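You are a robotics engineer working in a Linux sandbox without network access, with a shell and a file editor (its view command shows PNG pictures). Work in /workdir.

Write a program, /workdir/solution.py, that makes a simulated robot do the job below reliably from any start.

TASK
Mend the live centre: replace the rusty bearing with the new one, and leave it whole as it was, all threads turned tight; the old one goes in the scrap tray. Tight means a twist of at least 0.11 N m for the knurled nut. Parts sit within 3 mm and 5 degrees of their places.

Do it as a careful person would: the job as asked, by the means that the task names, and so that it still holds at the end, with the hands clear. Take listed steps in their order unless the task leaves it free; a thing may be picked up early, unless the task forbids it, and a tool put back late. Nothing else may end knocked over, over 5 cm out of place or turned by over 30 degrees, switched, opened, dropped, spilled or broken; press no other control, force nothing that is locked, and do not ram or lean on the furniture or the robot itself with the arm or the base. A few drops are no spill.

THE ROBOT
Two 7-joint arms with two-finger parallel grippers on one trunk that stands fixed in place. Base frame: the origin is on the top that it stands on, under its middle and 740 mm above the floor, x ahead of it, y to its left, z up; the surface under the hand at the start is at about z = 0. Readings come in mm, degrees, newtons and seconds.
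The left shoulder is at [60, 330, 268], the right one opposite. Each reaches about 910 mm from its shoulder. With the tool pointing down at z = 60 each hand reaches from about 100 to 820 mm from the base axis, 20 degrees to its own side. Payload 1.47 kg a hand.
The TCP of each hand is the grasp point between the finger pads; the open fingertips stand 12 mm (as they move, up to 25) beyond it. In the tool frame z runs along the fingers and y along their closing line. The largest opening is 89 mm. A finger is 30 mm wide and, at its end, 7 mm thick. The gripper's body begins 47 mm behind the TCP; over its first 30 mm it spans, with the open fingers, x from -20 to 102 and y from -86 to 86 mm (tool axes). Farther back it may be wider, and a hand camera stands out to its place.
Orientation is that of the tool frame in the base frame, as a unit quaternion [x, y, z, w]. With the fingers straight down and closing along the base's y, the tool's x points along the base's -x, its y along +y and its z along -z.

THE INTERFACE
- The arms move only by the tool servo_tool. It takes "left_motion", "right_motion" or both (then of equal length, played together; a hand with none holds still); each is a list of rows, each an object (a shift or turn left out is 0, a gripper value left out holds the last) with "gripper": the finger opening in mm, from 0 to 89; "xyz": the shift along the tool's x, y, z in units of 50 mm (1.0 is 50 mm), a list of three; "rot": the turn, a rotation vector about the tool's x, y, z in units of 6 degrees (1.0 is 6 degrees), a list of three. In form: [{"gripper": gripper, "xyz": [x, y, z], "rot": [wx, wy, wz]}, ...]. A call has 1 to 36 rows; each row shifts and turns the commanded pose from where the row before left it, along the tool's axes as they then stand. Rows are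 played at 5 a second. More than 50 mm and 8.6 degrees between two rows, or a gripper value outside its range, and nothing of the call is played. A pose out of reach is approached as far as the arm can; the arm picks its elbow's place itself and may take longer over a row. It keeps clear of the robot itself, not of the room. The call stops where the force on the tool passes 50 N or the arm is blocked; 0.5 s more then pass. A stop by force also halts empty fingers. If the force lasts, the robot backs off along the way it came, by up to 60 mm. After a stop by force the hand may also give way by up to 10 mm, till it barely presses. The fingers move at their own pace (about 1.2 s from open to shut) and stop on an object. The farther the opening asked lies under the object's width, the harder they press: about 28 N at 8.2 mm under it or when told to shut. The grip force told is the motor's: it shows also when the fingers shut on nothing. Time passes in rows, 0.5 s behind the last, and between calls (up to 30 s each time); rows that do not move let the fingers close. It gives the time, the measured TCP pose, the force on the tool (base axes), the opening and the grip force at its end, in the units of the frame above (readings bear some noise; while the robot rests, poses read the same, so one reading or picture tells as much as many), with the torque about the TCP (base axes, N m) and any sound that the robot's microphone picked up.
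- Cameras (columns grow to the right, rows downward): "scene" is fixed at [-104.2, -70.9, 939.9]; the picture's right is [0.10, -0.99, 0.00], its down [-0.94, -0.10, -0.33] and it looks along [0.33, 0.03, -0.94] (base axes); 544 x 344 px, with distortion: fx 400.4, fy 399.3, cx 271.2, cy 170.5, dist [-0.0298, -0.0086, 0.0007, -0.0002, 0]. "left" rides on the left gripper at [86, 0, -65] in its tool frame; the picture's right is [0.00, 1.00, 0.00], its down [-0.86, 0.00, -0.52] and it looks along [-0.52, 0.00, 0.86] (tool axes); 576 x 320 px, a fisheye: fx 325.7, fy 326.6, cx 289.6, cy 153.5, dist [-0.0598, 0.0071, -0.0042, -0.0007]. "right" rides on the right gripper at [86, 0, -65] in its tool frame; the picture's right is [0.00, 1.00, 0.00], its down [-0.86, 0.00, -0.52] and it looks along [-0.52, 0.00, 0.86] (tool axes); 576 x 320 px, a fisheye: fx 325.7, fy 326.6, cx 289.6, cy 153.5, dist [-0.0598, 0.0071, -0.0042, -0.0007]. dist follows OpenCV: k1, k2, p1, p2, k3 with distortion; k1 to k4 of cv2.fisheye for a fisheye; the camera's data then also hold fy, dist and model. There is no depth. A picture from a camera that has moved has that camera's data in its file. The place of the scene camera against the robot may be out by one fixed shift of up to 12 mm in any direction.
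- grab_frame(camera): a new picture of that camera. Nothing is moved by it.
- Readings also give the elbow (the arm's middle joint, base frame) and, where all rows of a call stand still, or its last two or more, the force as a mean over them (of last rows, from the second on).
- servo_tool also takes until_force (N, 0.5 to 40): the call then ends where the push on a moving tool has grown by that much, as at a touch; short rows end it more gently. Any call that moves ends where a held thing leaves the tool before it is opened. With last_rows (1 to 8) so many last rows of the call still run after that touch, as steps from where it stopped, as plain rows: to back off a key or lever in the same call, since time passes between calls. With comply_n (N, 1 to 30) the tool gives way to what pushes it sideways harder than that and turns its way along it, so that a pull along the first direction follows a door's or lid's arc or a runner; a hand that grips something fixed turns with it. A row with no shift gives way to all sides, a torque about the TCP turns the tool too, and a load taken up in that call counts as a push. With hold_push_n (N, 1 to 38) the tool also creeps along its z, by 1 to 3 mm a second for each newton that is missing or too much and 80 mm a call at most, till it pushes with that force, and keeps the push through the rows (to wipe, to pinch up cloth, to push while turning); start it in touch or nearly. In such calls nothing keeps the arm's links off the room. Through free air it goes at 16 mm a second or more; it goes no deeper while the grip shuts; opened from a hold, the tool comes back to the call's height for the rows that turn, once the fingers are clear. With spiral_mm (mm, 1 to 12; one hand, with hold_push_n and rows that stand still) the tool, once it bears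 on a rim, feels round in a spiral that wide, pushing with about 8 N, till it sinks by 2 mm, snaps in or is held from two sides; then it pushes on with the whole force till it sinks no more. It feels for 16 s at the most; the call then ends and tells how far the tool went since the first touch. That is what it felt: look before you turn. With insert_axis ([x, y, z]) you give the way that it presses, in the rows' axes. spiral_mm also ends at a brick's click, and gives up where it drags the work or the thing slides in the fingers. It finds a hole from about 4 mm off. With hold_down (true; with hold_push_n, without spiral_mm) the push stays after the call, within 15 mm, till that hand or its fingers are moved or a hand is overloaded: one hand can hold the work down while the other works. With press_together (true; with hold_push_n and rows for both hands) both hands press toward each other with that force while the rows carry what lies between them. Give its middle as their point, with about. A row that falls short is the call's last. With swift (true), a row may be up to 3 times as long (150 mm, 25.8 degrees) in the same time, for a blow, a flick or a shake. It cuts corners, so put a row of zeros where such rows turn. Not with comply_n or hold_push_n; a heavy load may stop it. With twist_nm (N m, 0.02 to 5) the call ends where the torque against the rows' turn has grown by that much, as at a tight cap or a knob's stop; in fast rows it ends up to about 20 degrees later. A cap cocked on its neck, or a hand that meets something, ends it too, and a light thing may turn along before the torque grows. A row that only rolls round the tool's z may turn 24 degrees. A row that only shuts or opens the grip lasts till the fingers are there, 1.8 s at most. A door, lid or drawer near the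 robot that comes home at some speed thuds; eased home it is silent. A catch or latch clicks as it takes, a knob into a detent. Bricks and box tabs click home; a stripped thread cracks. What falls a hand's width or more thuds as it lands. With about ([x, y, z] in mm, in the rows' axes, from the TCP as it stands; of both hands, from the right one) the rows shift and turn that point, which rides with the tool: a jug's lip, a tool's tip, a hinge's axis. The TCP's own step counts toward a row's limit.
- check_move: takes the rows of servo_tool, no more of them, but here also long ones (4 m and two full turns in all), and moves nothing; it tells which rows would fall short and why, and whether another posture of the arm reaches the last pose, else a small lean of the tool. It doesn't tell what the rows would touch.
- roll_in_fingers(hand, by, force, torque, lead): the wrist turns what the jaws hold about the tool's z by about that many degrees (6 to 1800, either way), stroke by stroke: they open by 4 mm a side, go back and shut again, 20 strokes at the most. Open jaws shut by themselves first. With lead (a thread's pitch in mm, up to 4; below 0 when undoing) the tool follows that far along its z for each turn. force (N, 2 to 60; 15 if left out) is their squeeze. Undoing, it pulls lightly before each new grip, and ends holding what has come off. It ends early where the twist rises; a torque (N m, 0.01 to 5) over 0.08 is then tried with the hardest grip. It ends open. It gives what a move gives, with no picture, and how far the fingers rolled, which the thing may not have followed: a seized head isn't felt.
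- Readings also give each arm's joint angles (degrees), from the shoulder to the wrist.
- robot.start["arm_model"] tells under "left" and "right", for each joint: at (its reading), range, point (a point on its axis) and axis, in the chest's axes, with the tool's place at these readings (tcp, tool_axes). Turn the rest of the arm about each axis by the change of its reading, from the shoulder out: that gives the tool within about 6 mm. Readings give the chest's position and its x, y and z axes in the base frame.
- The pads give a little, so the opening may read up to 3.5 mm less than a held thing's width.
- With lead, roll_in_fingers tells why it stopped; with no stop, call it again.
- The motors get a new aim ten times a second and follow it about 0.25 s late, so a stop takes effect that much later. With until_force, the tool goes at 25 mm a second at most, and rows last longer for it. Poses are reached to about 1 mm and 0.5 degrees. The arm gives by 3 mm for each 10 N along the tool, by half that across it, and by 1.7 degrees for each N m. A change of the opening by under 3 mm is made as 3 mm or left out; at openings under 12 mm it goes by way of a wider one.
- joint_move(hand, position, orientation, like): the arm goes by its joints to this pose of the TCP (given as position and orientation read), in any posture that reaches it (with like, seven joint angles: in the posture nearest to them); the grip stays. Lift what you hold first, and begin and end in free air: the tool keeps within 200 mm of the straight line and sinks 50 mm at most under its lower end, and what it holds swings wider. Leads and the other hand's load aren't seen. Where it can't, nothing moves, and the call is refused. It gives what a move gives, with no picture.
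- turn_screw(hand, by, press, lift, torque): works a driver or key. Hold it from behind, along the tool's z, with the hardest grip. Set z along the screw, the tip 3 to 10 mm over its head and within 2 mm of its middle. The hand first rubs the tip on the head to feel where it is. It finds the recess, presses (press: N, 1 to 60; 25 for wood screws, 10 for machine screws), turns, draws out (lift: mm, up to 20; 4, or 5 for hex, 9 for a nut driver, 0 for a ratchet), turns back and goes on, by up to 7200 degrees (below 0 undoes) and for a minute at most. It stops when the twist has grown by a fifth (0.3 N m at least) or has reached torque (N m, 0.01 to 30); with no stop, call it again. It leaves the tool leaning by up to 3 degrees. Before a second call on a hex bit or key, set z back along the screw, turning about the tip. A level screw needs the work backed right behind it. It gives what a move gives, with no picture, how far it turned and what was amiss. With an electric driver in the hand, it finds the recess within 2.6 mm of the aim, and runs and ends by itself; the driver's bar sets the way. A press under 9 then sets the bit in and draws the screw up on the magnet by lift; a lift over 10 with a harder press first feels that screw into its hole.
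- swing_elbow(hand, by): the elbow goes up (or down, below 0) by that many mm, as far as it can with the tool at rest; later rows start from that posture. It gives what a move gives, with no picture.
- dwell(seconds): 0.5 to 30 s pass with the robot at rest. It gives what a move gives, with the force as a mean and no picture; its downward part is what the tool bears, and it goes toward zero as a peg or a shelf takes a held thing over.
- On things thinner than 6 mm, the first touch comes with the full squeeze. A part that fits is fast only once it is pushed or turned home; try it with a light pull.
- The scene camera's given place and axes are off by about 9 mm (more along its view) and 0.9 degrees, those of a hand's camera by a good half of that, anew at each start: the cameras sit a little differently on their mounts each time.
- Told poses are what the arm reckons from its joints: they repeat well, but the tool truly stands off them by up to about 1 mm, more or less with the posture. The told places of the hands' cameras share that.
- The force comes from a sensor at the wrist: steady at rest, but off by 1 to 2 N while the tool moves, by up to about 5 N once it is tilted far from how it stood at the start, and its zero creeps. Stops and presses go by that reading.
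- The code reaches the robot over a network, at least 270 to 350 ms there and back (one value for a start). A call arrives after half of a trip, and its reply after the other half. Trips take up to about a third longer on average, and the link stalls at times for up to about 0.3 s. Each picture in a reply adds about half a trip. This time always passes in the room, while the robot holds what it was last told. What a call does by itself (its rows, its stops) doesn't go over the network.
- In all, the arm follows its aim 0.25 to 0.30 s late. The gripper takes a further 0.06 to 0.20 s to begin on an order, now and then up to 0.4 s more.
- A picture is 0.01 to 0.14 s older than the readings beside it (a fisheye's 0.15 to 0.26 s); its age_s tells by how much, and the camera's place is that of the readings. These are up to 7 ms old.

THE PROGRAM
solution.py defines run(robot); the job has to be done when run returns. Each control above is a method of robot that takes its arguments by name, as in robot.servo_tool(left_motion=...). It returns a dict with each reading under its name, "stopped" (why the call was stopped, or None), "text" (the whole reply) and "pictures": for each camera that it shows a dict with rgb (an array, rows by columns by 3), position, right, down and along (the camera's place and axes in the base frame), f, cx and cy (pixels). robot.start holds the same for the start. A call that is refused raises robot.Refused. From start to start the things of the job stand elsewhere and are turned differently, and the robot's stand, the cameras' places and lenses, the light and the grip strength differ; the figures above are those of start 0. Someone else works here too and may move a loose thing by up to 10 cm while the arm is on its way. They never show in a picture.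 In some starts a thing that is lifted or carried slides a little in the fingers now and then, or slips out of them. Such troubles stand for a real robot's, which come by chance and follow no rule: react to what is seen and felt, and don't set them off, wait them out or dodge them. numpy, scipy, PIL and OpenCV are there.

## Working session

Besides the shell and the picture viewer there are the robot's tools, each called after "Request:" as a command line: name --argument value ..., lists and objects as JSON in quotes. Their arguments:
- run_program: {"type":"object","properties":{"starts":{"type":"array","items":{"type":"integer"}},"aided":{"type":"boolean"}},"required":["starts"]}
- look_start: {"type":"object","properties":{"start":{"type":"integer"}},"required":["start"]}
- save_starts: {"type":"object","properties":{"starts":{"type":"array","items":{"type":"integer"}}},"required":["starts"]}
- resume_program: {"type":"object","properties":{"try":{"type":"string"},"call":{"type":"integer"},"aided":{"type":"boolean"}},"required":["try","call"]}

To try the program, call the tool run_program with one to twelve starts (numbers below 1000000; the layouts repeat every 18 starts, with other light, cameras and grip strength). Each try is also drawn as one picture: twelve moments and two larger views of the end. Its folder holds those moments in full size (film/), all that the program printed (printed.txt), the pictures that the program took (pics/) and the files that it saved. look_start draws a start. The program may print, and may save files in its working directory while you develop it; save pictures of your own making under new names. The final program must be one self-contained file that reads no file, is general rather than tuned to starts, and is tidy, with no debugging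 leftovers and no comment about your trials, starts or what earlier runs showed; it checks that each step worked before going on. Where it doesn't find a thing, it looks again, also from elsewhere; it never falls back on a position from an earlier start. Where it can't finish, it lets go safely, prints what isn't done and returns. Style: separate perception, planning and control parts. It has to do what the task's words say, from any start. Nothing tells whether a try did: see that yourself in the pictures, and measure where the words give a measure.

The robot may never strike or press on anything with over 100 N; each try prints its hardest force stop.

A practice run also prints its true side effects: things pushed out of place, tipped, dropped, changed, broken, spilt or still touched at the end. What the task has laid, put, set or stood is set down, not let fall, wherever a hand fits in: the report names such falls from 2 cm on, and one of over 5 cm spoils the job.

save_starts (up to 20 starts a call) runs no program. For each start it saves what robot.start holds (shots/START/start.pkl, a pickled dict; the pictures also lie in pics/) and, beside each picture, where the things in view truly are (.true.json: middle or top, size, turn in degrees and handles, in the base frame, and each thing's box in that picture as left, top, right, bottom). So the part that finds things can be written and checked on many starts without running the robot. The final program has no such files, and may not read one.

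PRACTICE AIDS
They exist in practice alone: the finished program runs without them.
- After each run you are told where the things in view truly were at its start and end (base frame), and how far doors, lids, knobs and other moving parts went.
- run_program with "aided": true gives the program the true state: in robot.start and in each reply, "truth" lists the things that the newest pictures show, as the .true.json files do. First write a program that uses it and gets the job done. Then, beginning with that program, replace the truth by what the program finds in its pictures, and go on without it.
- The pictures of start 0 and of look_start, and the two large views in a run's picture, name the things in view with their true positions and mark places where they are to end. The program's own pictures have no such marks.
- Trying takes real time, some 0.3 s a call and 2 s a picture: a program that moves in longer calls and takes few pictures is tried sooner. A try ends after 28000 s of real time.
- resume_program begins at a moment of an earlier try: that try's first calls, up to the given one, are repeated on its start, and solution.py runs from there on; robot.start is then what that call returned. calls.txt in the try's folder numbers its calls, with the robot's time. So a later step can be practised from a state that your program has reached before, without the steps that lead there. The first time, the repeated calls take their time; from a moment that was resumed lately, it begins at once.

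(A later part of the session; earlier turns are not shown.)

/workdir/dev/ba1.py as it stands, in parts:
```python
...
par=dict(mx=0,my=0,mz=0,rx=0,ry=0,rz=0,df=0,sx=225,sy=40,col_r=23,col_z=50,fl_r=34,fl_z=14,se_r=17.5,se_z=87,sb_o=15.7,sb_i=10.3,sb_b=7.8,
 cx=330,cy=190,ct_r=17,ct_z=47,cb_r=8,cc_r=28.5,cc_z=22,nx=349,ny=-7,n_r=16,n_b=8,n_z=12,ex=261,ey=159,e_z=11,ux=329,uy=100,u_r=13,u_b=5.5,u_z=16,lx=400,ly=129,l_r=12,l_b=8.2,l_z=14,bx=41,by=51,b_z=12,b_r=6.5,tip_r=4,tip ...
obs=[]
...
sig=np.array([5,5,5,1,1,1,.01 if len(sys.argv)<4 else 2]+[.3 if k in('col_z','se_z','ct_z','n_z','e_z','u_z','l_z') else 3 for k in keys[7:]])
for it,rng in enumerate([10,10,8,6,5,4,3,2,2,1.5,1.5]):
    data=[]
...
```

View /workdir/pics/m.png

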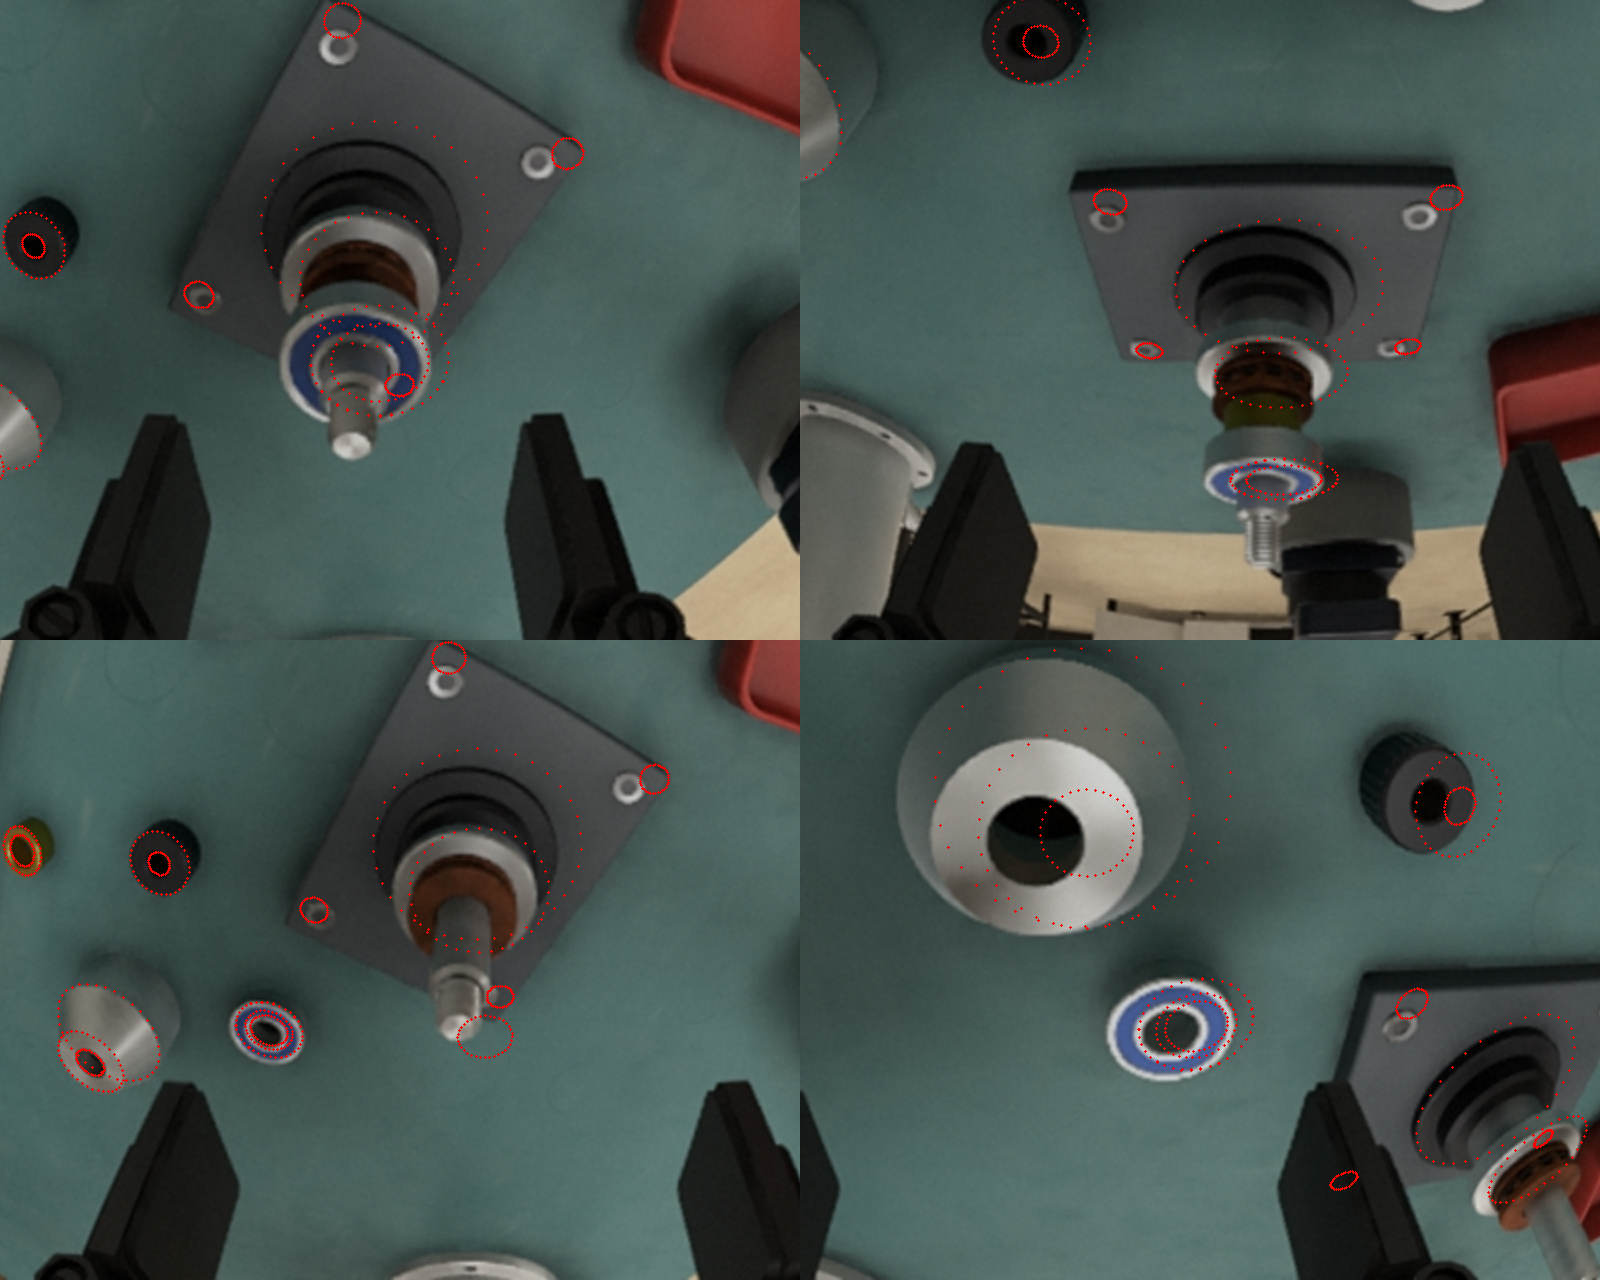

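```bash
cd /workdir; sed -i 's/bx=41,by=51/bx=36,by=48/; s/fl_r=34/fl_r=32/; s/enumerate(\[10,10,8,6,5,4,3,2,2,1.5,1.5\])/enumerate([6,5,4,3,3,2,2,2,1.5,1.5,1.5,1.5])/' dev/ba1.py; python3 dev/ba1.py B "[4,0,0,0,0,0]"; python3 dev/ba1.py A "[4,0,0,0,0,0]"
```

```text
median abs 0.3748219336144417
{'mx': 5.26, 'my': -2.29, 'mz': -1.78, 'rx': -0.16, 'ry': 0.06, 'rz': 0.39, 'df': -0.01, 'sx': 225.26, 'sy': 40.12, 'col_r': 21.89, 'col_z': 48.78, 'fl_r': 32.1, 'fl_z': 13.25, 'se_r': 17.41, 'se_z': 85.97, 'sb_o': 15.0, 'sb_i': 10.2, 'sb_b': 7.51, 'cx': 330.09, 'cy': 190.01, 'ct_r': 17.65, 'ct_z': 46.44, 'cb_r': 7.82, 'cc_r': 28.53, 'cc_z': 27.25, 'nx': 348.85, 'ny': -6.84, 'n_r': 15.95, 'n_b': 7.42, 'n_z': 10.58, 'ex': 260.67, 'ey': 158.93, 'e_z': 10.13, 'ux': 329.17, 'uy': 100.23, 'u_r': 13.26, 'u_b': 5.2, 'u_z': 14.54, 'lx': 399.84, 'ly': 129.38, 'l_r': 11.81, 'l_b': 7.59, 'l_z': 12.52, 'bx': 36.0, 'by': 49.96, 'b_z': 12.92, 'b_r': 5.46, 'tip_r': 11.92, 'tip_z': 63.42}
median abs 0.29561925461438665
{'mx': 5.0, 'my': -1.19, 'mz': -1.73, 'rx': -0.06, 'ry': 0.07, 'rz': 0.39, 'df': -0.15, 'sx': 224.42, 'sy': 40.58, 'col_r': 21.89, 'col_z': 48.62, 'fl_r': 32.12, 'fl_z': 13.37, 'se_r': 17.41, 'se_z': 86.1, 'sb_o': 14.94, 'sb_i': 10.21, 'sb_b': 7.46, 'cx': 329.12, 'cy': 190.4, 'ct_r': 17.6, 'ct_z': 46.5, 'cb_r': 7.82, 'cc_r': 28.54, 'cc_z': 27.45, 'nx': 348.38, 'ny': -5.92, 'n_r': 15.81, 'n_b': 7.45, 'n_z': 11.56, 'ex': 259.95, 'ey': 159.36, 'e_z': 10.2, 'ux': 328.22, 'uy': 100.57, 'u_r': 13.29, 'u_b': 5.16, 'u_z': 14.73, 'lx': 398.68, 'ly': 130.16, 'l_r': 11.98, 'l_b': 7.61, 'l_z': 12.21, 'bx': 35.99, 'by': 49.9, 'b_z': 12.86, 'b_r': 5.5, 'tip_r': 3.73, 'tip_z': 111.0}
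```

View /workdir/pics/m.png

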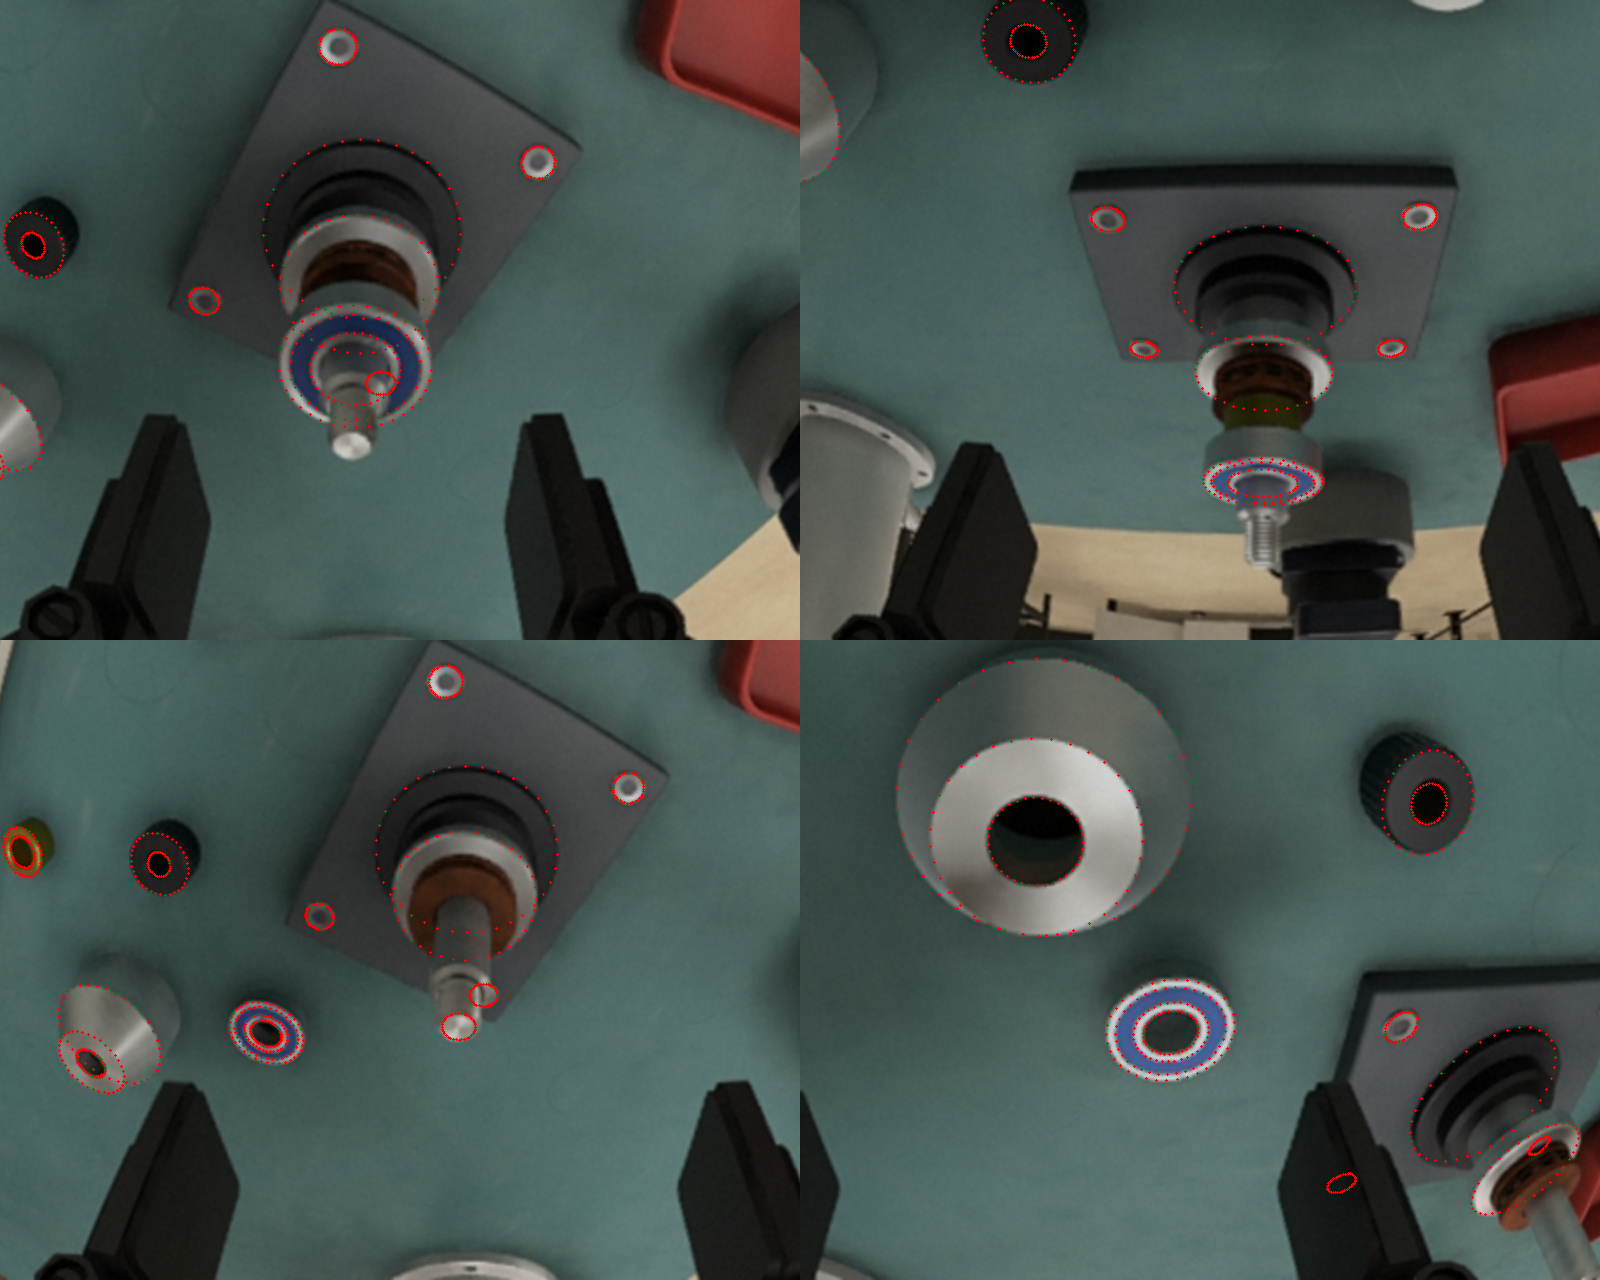

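```bash
cd /workdir; ls; ls dev runs shots | head -80; cat dev/base.py dev/kin.py dev/util.py
```

```text
dev
pics
runs
shots
solution.py
start0
dev:
ba1.py
base.py
c1.py
e1.py
e2.py
e3.py
e4.py
e5.py
e6.py
e7.py
e8.py
e9.py
k1.py
kin.py
mont.py
util.py

runs:
002_start1
003_start0
004_start0
005_start18
006_start18
007_start18
008_start18
009_start18
010_start18
011_start18

shots:
0
1
10
11
12
13
14
15
16
17
2
3
4
5
6
7
8
9
import math, time, json, pickle
import numpy as np, cv2
from scipy.spatial.transform import Rotation as Rot

np.set_printoptions(suppress=True,linewidth=200)
def down(yaw):
    return Rot.from_euler('z', yaw, degrees=True) * Rot.from_quat([0,1,0,0])

class Dev:
    def __init__(s, robot):
        s.r=robot; s.last=robot.start; s.n=0; s.truth={}
        s.note(robot.start)
    def note(s, rep):
        if 'left_position' in rep: s.last=rep
        tr=rep.get('truth')
        if tr:
            for t in (tr['things'] if isinstance(tr,dict) else tr): s.truth[t['name']]=t
        return rep
    def pose(s,h):
        return np.array(s.last[h+'_position'],float), Rot.from_quat(s.last[h+'_orientation'])
    def rows(s,h,p,R=None,step=40,ang=8,grip=None,n=None):
        p0,R0=s.pose(h); p=np.array(p,float)
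        if R is None: R=R0
        rv=(R0.inv()*R).as_rotvec()
        if n is None: n=max(1,math.ceil(np.linalg.norm(p-p0)/step),math.ceil(np.degrees(np.linalg.norm(rv))/ang))
        out=[];Rk=R0
        for i in range(n):
            row={'xyz':(Rk.inv().apply((p-p0)/n)/50).tolist(),'rot':(np.degrees(rv)/n/6).tolist()}
            if grip is not None: row['gripper']=grip
            out.append(row); Rk=Rk*Rot.from_rotvec(rv/n)
        return out
    def servo(s,h,rows,**k):
        t=time.time()
        rep=s.note(s.r.servo_tool(**{h+'_motion':rows},**k))
        s.show(h,rep,time.time()-t)
        return rep
    def show(s,h,rep,dt=0):
        print(f"t={rep['t']} real={dt:.1f}",h,rep[h+'_position'],np.round((Rot.from_quat(rep[h+'_orientation'])*down(0).inv()).as_euler('xyz',degrees=True),1),'F',rep[h+'_contact_force'],'T',rep[h+'_ft_torque'],'op',rep[h+'_opening'],rep[h+'_grip_force'],'q',rep[h+'_joint angles'],'stop',rep['stopped'],list(rep.get('pictures',{})))
    def move(s,h,p,R=None,step=40,ang=8,grip=None,n=None,**k):
        rows=s.rows(h,p,R,step,ang,grip,n)
        for i in range(0,len(rows),36):
            rep=s.servo(h,rows[i:i+36],**k)
        return rep
    def grip(s,h,g):
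        return s.servo(h,[{'gripper':g}])
    def pic(s,c,name):
        t=time.time()
        rep=s.note(s.r.grab_frame(camera=c))
        p=rep['pictures'][c]
        pickle.dump({'pic':p,'truth':rep.get('truth'),'last':{k:v for k,v in s.last.items() if k not in('pictures',)}},open(name+'.pkl','wb'))
        cv2.imwrite(name+'.png',p['rgb'][:,:,::-1])
        print('pic',name,f'{time.time()-t:.1f}')
        return p

class Dev2(Dev):
    def __init__(s,robot):
        super().__init__(robot); s.cmd={h:Dev.pose(s,h) for h in('left','right')}
    def pose(s,h): return s.cmd[h]
    def meas(s,h): return Dev.pose(s,h)
    def show(s,h,rep,dt=0):
        print(f"t={rep['t']}",rep[h+'_position'],np.round((Rot.from_quat(rep[h+'_orientation'])*down(0).inv()).as_euler('xyz',degrees=True),1),'F',rep[h+'_contact_force'],'T',rep[h+'_ft_torque'],'op',rep[h+'_opening'],rep[h+'_grip_force'],(rep['stopped'] or '')[:int(s.__dict__.get('sl',70))],[l for l in rep['text'].split('\n') if not l.startswith(('t:','left','right','chest','stopped'))] or '')
    def servo(s,h,rows,**k):
        rep=super().servo(h,rows,**k)
        p,R=s.cmd[h]; p0=p
        for r in rows:
            p=p+R.apply(np.array(r.get('xyz',[0,0,0]))*50); R=R*Rot.from_rotvec(np.array(r.get('rot',[0,0,0]))*6,degrees=True)
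        if rep['stopped'] and "row's line" in rep['stopped'] and np.linalg.norm(p-p0)>.1:
            u=(p-p0)/np.linalg.norm(p-p0); m,Rm=s.meas(h); s.cmd[h]=(p0+u*((m-p0)@u),s.cmd[h][1] if not any('rot' in r and np.abs(r['rot']).max()>.1 for r in rows) else Rm)
        elif rep['stopped'] or 'hold_push_n' in k or 'comply_n' in k: s.cmd[h]=s.meas(h)
        else: s.cmd[h]=(p,R)
        return rep
    def jm(s,h,p,R,like=None):
        k={} if like is None else {'like':list(map(float,like))}
        rep=s.note(s.r.joint_move(hand=h,position=list(map(float,p)),orientation=R.as_quat().tolist(),**k)); s.cmd[h]=(np.array(p,float),R); s.show(h,rep); return rep
class Kin:
    def __init__(s, start, h):
        m=start['arm_model'][h]
        s.q0=np.array(m['at']); s.rng=np.array(m['range'])
        c=np.array(start['chest position']); A=np.array(start['chest axes']).T
        s.pt=np.array(m['point'])@A.T+c; s.ax=np.array(m['axis'])@A.T; s.ax/=np.linalg.norm(s.ax,axis=1)[:,None]
        s.tcp=A@np.array(m['tcp'])+c; s.R0=Rot.from_matrix(A@np.array(m['tool_axes']).T).as_matrix()
    def fk(s,q):
        R=np.eye(3); t=np.zeros(3); P=[];Ax=[]
        for i in range(7):
            P.append(R@s.pt[i]+t); Ax.append(R@s.ax[i])
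            r=cv2.Rodrigues(s.ax[i]*math.radians(q[i]-s.q0[i]))[0]
            t=t+R@(s.pt[i]-r@s.pt[i]); R=R@r
        return R@s.tcp+t,R@s.R0,np.array(P),np.array(Ax)
    def ik(s,p,R,q,free=(0,1,3,4,5,6)):
        q=np.array(q,float); free=list(free)
        for it in range(100):
            pp,RR,P,Ax=s.fk(q)
            e=np.r_[p-pp,300*Rot.from_matrix(R@RR.T).as_rotvec()]
            if np.linalg.norm(e)<.1: return q
            J=np.vstack([np.cross(Ax,pp-P).T,300*Ax.T])[:,free]
            dq=np.degrees(np.linalg.solve(J.T@J+100*np.eye(len(free)),J.T@e))
            q[free]+=dq*min(1,15/abs(dq).max())
        return None
def ext(op): return 12+math.sqrt(55**2-(35.465-(89-op)/2)**2)-42.04
def short(rep): return ' | '.join(l for l in rep['text'].split('\n') if not l.startswith(('right_','chest','left_elbow')))
def tr(d):
    print('   TRUE',{k:(v.get('centre'),v.get('size'),v.get('yaw'),v.get('tilt'),v.get('foot_top_z')) for k,v in d.truth.items() if k not in('leaflet','bearing box','centre scrap','scrap tray','tool box','tool box lid')})
```

```bash
cd /workdir; cat dev/ba1.py; cat dev/mont.py; cat dev/e9.py
```

```text
exec(open('dev/base.py').read())
import glob,sys
from scipy.ndimage import map_coordinates
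from scipy.optimize import least_squares
MODE=sys.argv[1]
a=math.radians(31.1)
NR=np.array([[0,1,0],[-math.cos(a),0,-math.sin(a)],[-math.sin(a),0,math.cos(a)]]).T; NT=np.array([86,0,-65.])
class V:
    def __init__(s,f):
        d=pickle.load(open(f+'.pkl','rb')); p=s.pic=d['pic']; l=d['last']; s.name=f
        s.img=cv2.GaussianBlur(np.sqrt(p['rgb'].astype('f4')/255+.01),(0,0),.6)
        if MODE=='A':
            s.R=Rot.from_matrix(np.array([p['right'],p['down'],p['along']]).T).as_matrix(); s.t=np.array(p['position'])
        else:
            R=Rot.from_quat(l['left_orientation']).as_matrix(); s.R=R@NR; s.t=np.array(l['left_position'])+R@NT
    def cam(s,m): return s.R@Rot.from_rotvec(m[3:6],degrees=True).as_matrix(), s.t+s.R@m[:3]
    def proj(s,P,m):
        R,t=s.cam(m); c=(P-t)@R; r=np.hypot(c[...,0],c[...,1]); th=np.arctan2(r,c[...,2]); k=s.pic['dist']; t2=th*th
        d=th*(1+t2*(k[0]+t2*(k[1]+t2*(k[2]+t2*k[3]))))/r*(1+m[6]/100)
        return np.stack([s.pic['f']*d*c[...,0]+s.pic['cx'],s.pic['fy']*d*c[...,1]+s.pic['cy']],-1)
    def search(s,uv,n,rng):
        o=np.arange(-rng-1,rng+1.01,.5); pts=uv[:,None]+o[None,:,None]*n[:,None]
        g=cv2.remap(s.img,pts[...,0].astype('f4'),pts[...,1].astype('f4'),cv2.INTER_CUBIC)
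        e=np.linalg.norm(g[:,2:]-g[:,:-2],axis=-1); o=o[1:-1]
        pk=(e[:,1:-1]>=e[:,2:])&(e[:,1:-1]>e[:,:-2])
        i=np.argmax(pk*e[:,1:-1]*np.exp(-.5*(o[1:-1]/rng*1.5)**2),1)+1; k=np.arange(len(i))
        a,b,c=e[k,i-1],e[k,i],e[k,i+1]
        return o[i]+.5*np.clip((a-c)/(2*(a-2*b+c)-1e-9),-.5,.5), np.clip(b/.04,0,1)*pk[k,i-1]*(b>.012)*(uv[:,0]>4)*(uv[:,0]<571)*(uv[:,1]>4)*(uv[:,1]<315)
r6,r7,r9='runs/006_start18/','runs/007_start18/','runs/009_start18/'
par=dict(mx=0,my=0,mz=0,rx=0,ry=0,rz=0,df=0,sx=225,sy=40,col_r=23,col_z=50,fl_r=32,fl_z=14,se_r=17.5,se_z=87,sb_o=15.7,sb_i=10.3,sb_b=7.8,
 cx=330,cy=190,ct_r=17,ct_z=47,cb_r=8,cc_r=28.5,cc_z=22,nx=349,ny=-7,n_r=16,n_b=8,n_z=12,ex=261,ey=159,e_z=11,ux=329,uy=100,u_r=13,u_b=5.5,u_z=16,lx=400,ly=129,l_r=12,l_b=8.2,l_z=14,bx=36,by=48,b_z=12,b_r=6.5,tip_r=4,tip_z=111)
obs=[]
def add(vs,items):
    for v in vs: obs.append((v,items))
C=lambda x,y,r,z,vis='all':(x,y,r,z,vis)
bolts=[C((lambda p,a=a:p['sx']+a*p['bx']),(lambda p,b=b:p['sy']+b*p['by']),'b_r','b_z') for a in(-1,1) for b in(-1,1)]
base=[C('sx','sy','col_r','col_z','near'),C('sx','sy','fl_r','fl_z','near')]+bolts
seal=[C('sx','sy',r,'se_z') for r in('se_r','sb_o','sb_i')]
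cone=[C('cx','cy','ct_r','ct_z'),C('cx','cy','cb_r','ct_z'),C('cx','cy','cc_r','cc_z','near')]
new=[C('nx','ny','n_r','n_z'),C('nx','ny','n_b','n_z')]
se2=[C('ex','ey',r,'e_z') for r in('se_r','sb_o','sb_i','sb_b')]
nut=[C('ux','uy','u_r','u_z'),C('ux','uy','u_b','u_z')]
sl=[C('lx','ly','l_r','l_z'),C('lx','ly','l_b','l_z')]
add([r6+k for k in('stack170','stack140','stackside','stackside2')],base+seal+cone+nut)
add([r7+k for k in('bare160','bare120','bareside')],base+cone+nut+se2+sl+[C('sx','sy','tip_r','tip_z')])
add([r7+k for k in('new_top','nut_top','cone_top','sealed_top','sleeve_top','sealed_60','sealed_150')],base+cone+nut+new+se2)
add([r7+k for k in('sleeve_60','sleeve_150','rusty_top')],cone+nut+new+sl)
Vs={v:V(v) for v,_ in obs}
keys=list(par); x0=np.array([par[k] for k in keys],float); x=x0.copy()
ang=np.radians(np.arange(0,360,10.)); U=np.c_[np.cos(ang),np.sin(ang),0*ang]; T=np.c_[-np.sin(ang),np.cos(ang),0*ang]
def geo(x,items):
    p=dict(zip(keys,x)); g=lambda k:k(p) if callable(k) else p[k]
    return np.concatenate([np.array([g(a),g(b),g(z)])+g(r)*U for a,b,r,z,_ in items])
x[:6]=eval(sys.argv[2]) if len(sys.argv)>2 else 0
sig=np.array([5,5,5,1,1,1,.01 if len(sys.argv)<4 else 2]+[.3 if k in('col_z','se_z','ct_z','n_z','e_z','u_z','l_z') else 3 for k in keys[7:]])
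for it,rng in enumerate([6,5,4,3,3,2,2,2,1.5,1.5,1.5,1.5]):
    data=[]
    for v,items in obs:
        v=Vs[v]; P=geo(x,items); uv=v.proj(P,x); t=v.proj(P+np.tile(T,(len(items),1))*.1,x)-uv; n=np.c_[t[:,1],-t[:,0]]/np.linalg.norm(t,axis=1)[:,None]
        o,w=v.search(uv,n,rng); cam=v.cam(x)[1]
        near=np.repeat([i[4]=='near' for i in items],36); dd=(cam-P)[:,:2]; w=w*(~near|((np.tile(U[:,:2],(len(items),1))*dd).sum(1)/np.linalg.norm(dd,axis=1)>-.3))
        data.append((v,items,uv+o[:,None]*n,n,w))
    free=np.arange(len(x)) if it>2 else np.arange(6)
    def res(y,full=False):
        xx=x.copy(); xx[free]=y
        r=[w*((v.proj(geo(xx,items),xx)-q)*n).sum(1) for v,items,q,n,w in data]
        return r if full else np.concatenate(r+[(xx-x0)/sig*.3])
    x[free]=least_squares(res,x[free],loss='cauchy',f_scale=max(.4,rng/5),max_nfev=6).x
r=res(x[free],True); print('median abs',np.median(np.abs(np.concatenate([a[d[4]>.9] for a,d in zip(r,data)]))))
print({k:round(float(v),2) for k,v in zip(keys,x)})
ims=[]
for v,items in obs:
    v=Vs[v]; im=cv2.resize(v.pic['rgb'][:,:,::-1],None,fx=2,fy=2,interpolation=cv2.INTER_CUBIC)
    for u in v.proj(geo(x,items),x): cv2.circle(im,tuple(np.round(u*2+.5).astype(int)),1,(0,0,255),-1)
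    ims.append(im)
cv2.imwrite('pics/m.png',np.vstack([np.hstack([ims[1][:,200:1000],ims[3][:,100:900]]),np.hstack([ims[4][:,100:900],ims[9][:,300:1100]])]))
import sys,cv2,numpy as np,os
run=sys.argv[1]; names=sys.argv[2:]
sc=float(os.environ.get('SC',1)); cols=int(os.environ.get('COLS',3))
ims=[]
for k in names:
    f=f'runs/{run}/{k}.png'
    im=cv2.imread(f)
    if im is None: print('missing',f); continue
    im=cv2.resize(im,(int(576*sc),int(320*sc)),interpolation=cv2.INTER_CUBIC if sc>=1 else cv2.INTER_AREA)
    cv2.putText(im,k,(4,14),cv2.FONT_HERSHEY_SIMPLEX,.5,(0,255,255),1); ims.append(im)
while len(ims)%cols: ims.append(ims[0]*0)
cv2.imwrite('pics/m.png',np.vstack([np.hstack(ims[i:i+cols]) for i in range(0,len(ims),cols)]))
def run(robot):
    d=Dev2(robot); d.sl=40
    h='left'
    c=np.array([225.5,40.]); Y=120
    d.move(h,[*c,160])
    d.jm(h,[*c,160],down(Y+96))
    d.move(h,[*c,143])
    d.move(h,[*c,128],step=1,until_force=3)
    z=d.meas(h)[0][2]-1
    d.move(h,[*c,z])
    for k in range(17):
        print('stroke',k)
        rep=d.servo(h,[{'rot':[0,0,2],'xyz':[0,0,1.5*12/360/50]}]*16,twist_nm=.08)
        if rep['stopped']: break
        z=max(126,z-.8)
        d.grip(h,35)
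        d.move(h,[*c,z],down(Y),ang=20)
        d.cmd[h]=(d.meas(h)[0],d.cmd[h][1])
        d.move(h,[*c,z],down(Y+96),ang=20) 
        d.grip(h,14)
    d.pic(h,'nut_snug'); tr(d)
    d.grip(h,35)
    d.move(h,[*c,126],down(Y+70),ang=8) 
    d.grip(h,14)
    for j in range(30): d.servo(h,[{'rot':[0,0,.5 if j<20 else 2]},{},{}])
    d.pic(h,'nut_tight'); tr(d)
    d.grip(h,35)
    d.move(h,[*c,126],down(Y),ang=8) 
    d.grip(h,14)
    for j in range(12): d.servo(h,[{'rot':[0,0,-.7]},{},{}])
    d.pic(h,'nut_loose'); tr(d)
```

```bash
cd /workdir; ls runs/006_start18 runs/007_start18 runs/009_start18 runs/003_start0 runs/004_start0 | tr '\n' ' '; python3 - <<'E'
import cv2,numpy as np
ims=[cv2.resize(cv2.imread(f'shots/{i}/pics/000_scene.png'),(408,258),interpolation=cv2.INTER_AREA) for i in range(18)]
for i,im in enumerate(ims): cv2.putText(im,str(i),(4,16),0,.6,(0,255,255),2)
ims+= [ims[0]*0]*2
cv2.imwrite('pics/m.png',np.vstack([np.hstack(ims[i:i+4]) for i in range(0,20,4)]))
E
```

```text
runs/003_start0: a109.pkl a109.png a109g40.pkl a109g40.png a150.pkl a150.png a200.pkl a200.png a300.pkl a300.png calls.txt film film.png pics printed.txt rolled.pkl rolled.png solution.py  runs/004_start0: calls.txt cone170.pkl cone170.png conecarry.pkl conecarry.png conedown.pkl conedown.png conegrip0.pkl conegrip0.png conegrip1.pkl conegrip1.png conelying.pkl conelying.png coneup.pkl coneup.png film film.png nutcarry.pkl nutcarry.png nutdown.pkl nutdown.png nutlying.pkl nutlying.png nutup.pkl nutup.png pics printed.txt rolled0.pkl rolled0.png rolled1.pkl rolled1.png rolled2.pkl rolled2.png solution.py stack140.pkl stack140.png stack170.pkl stack170.png stackside.pkl stackside.png  runs/006_start18: calls.txt cone170.pkl cone170.png cone_175.pkl cone_175.png cone_90.pkl cone_90.png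 cone_carry.pkl cone_carry.png cone_down.pkl cone_down.png conegrip0.pkl conegrip0.png conegrip1.pkl conegrip1.png coneup.pkl coneup.png film film.png nut_175.pkl nut_175.png nut_90.pkl nut_90.png nut_carry.pkl nut_carry.png nut_down.pkl nut_down.png pics printed.txt solution.py stack140.pkl stack140.png stack170.pkl stack170.png stackside.pkl stackside.png stackside2.pkl stackside2.png  runs/007_start18: bare120.pkl bare120.png bare160.pkl bare160.png bareside.pkl bareside.png calls.txt cone_top.pkl cone_top.png film film.png new_top.pkl new_top.png nut_top.pkl nut_top.png pics printed.txt rusty_150.pkl rusty_150.png rusty_60.pkl rusty_60.png rusty_carry.pkl rusty_carry.png rusty_down.pkl rusty_down.png rusty_top.pkl rusty_top.png rustygrip0.pkl rustygrip0.png rustygrip1.pkl rustygrip1.png rustyup.pkl rustyup.png sealed_150.pkl sealed_150.png sealed_60.pkl sealed_60.png sealed_carry.pkl sealed_carry.png sealed_down.pkl sealed_down.png sealed_top.pkl sealed_top.png sealedgrip0.pkl sealedgrip0.png sealedgrip1.pkl sealedgrip1.png sealedup.pkl sealedup.png sleeve_150.pkl sleeve_150.png sleeve_60.pkl sleeve_60.png sleeve_carry.pkl sleeve_carry.png sleeve_down.pkl sleeve_down.png sleeve_top.pkl sleeve_top.png sleevegrip0.pkl sleevegrip0.png sleevegrip1.pkl sleevegrip1.png sleeveup.pkl sleeveup.png solution.py  runs/009_start18: bare.pkl bare.png calls.txt cone_above.pkl cone_above.png cone_done.pkl cone_done.png cone_in.pkl cone_in.png film film.png new_above.pkl new_above.png new_done.pkl new_done.png new_in.pkl new_in.png pics printed.txt sealed_above.pkl sealed_above.png sealed_done.pkl sealed_done.png sealed_in.pkl sealed_in.png sleeve_above.pkl sleeve_above.png sleeve_done.pkl sleeve_done.png sleeve_in.pkl sleeve_in.png solution.py 
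```

View /workdir/pics/m.png

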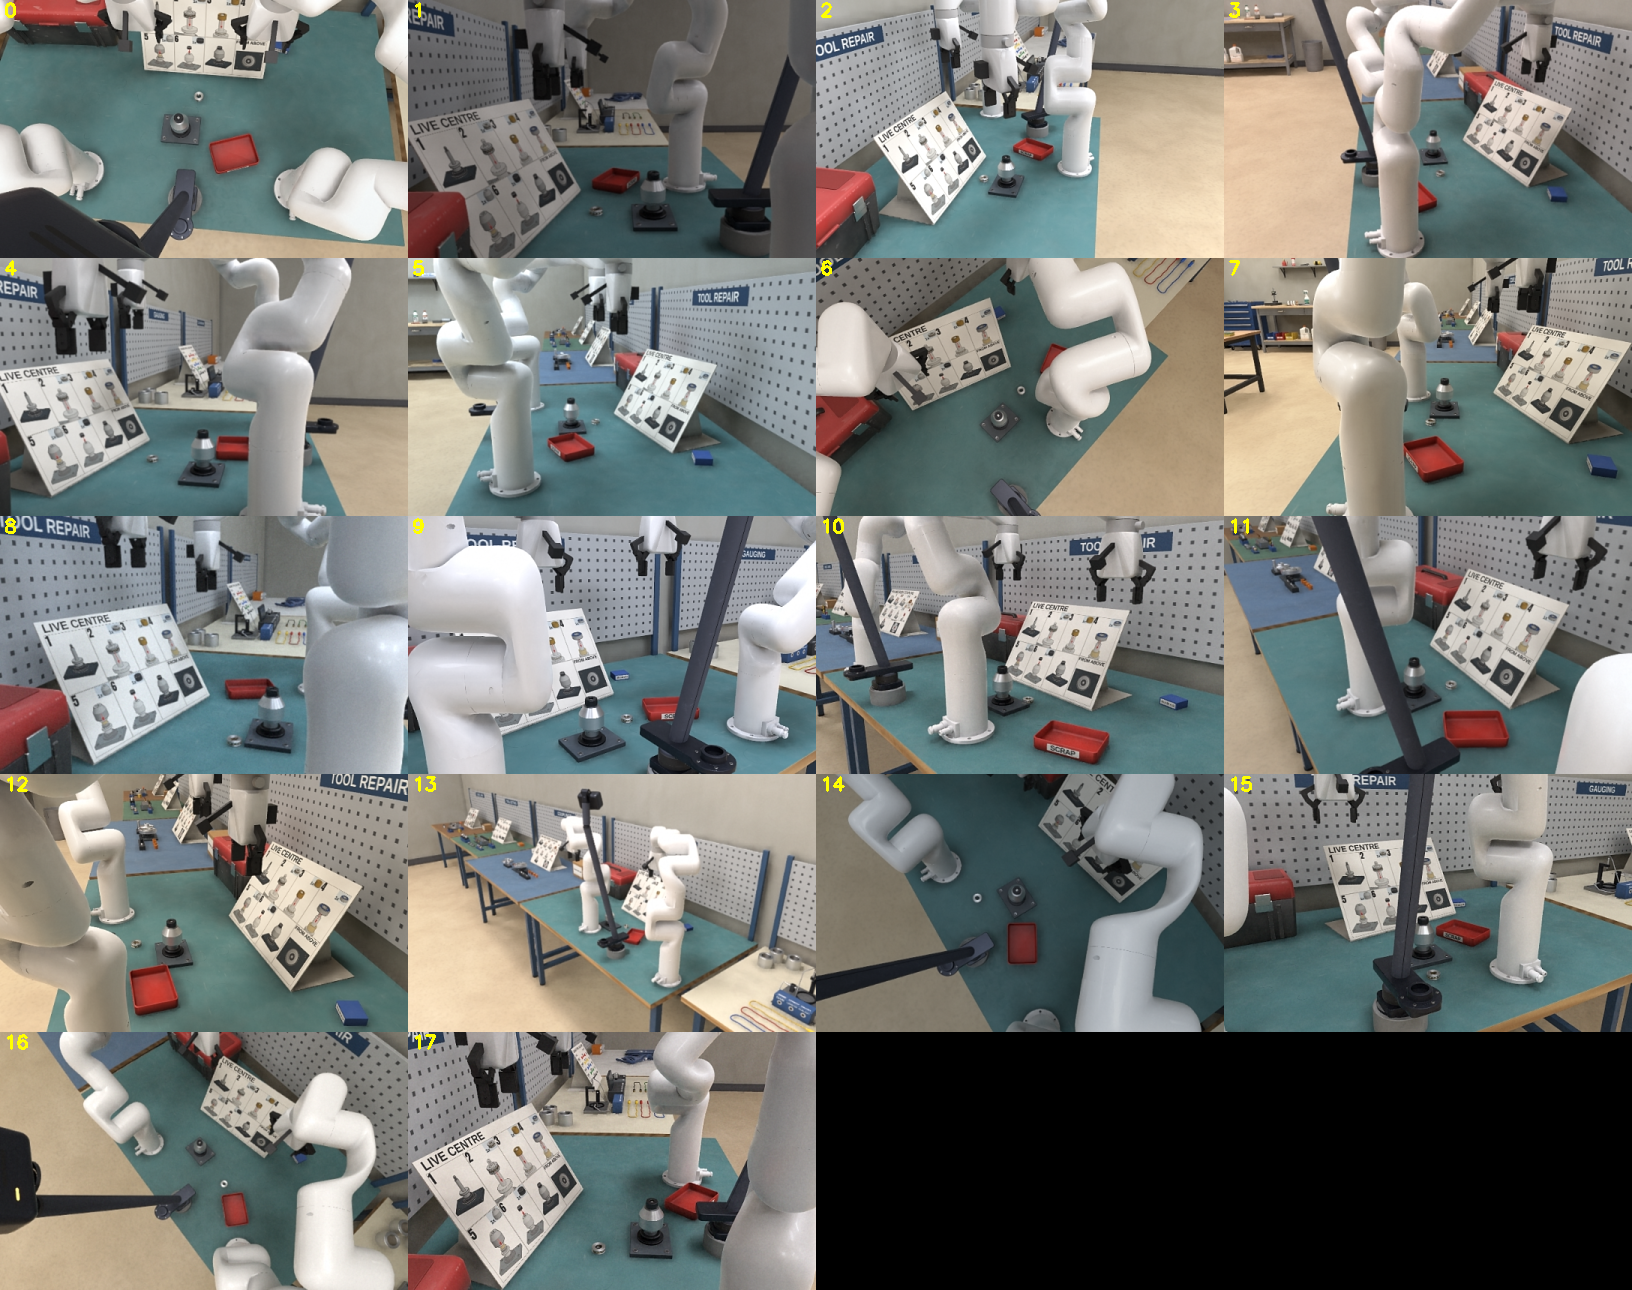

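```bash
cd /workdir; COLS=3 python3 dev/mont.py 007_start18 bare160 bare120 bareside cone_top new_top nut_top sealed_top sleeve_top rusty_top sealedgrip0 sealedup rustyup; cp pics/m.png pics/m1.png; COLS=3 python3 dev/mont.py 009_start18 new_above new_in new_done sleeve_above sleeve_in sleeve_done sealed_above sealed_in sealed_done cone_above cone_in cone_done; cp pics/m.png pics/m2.png
```

```text
(no output)
```

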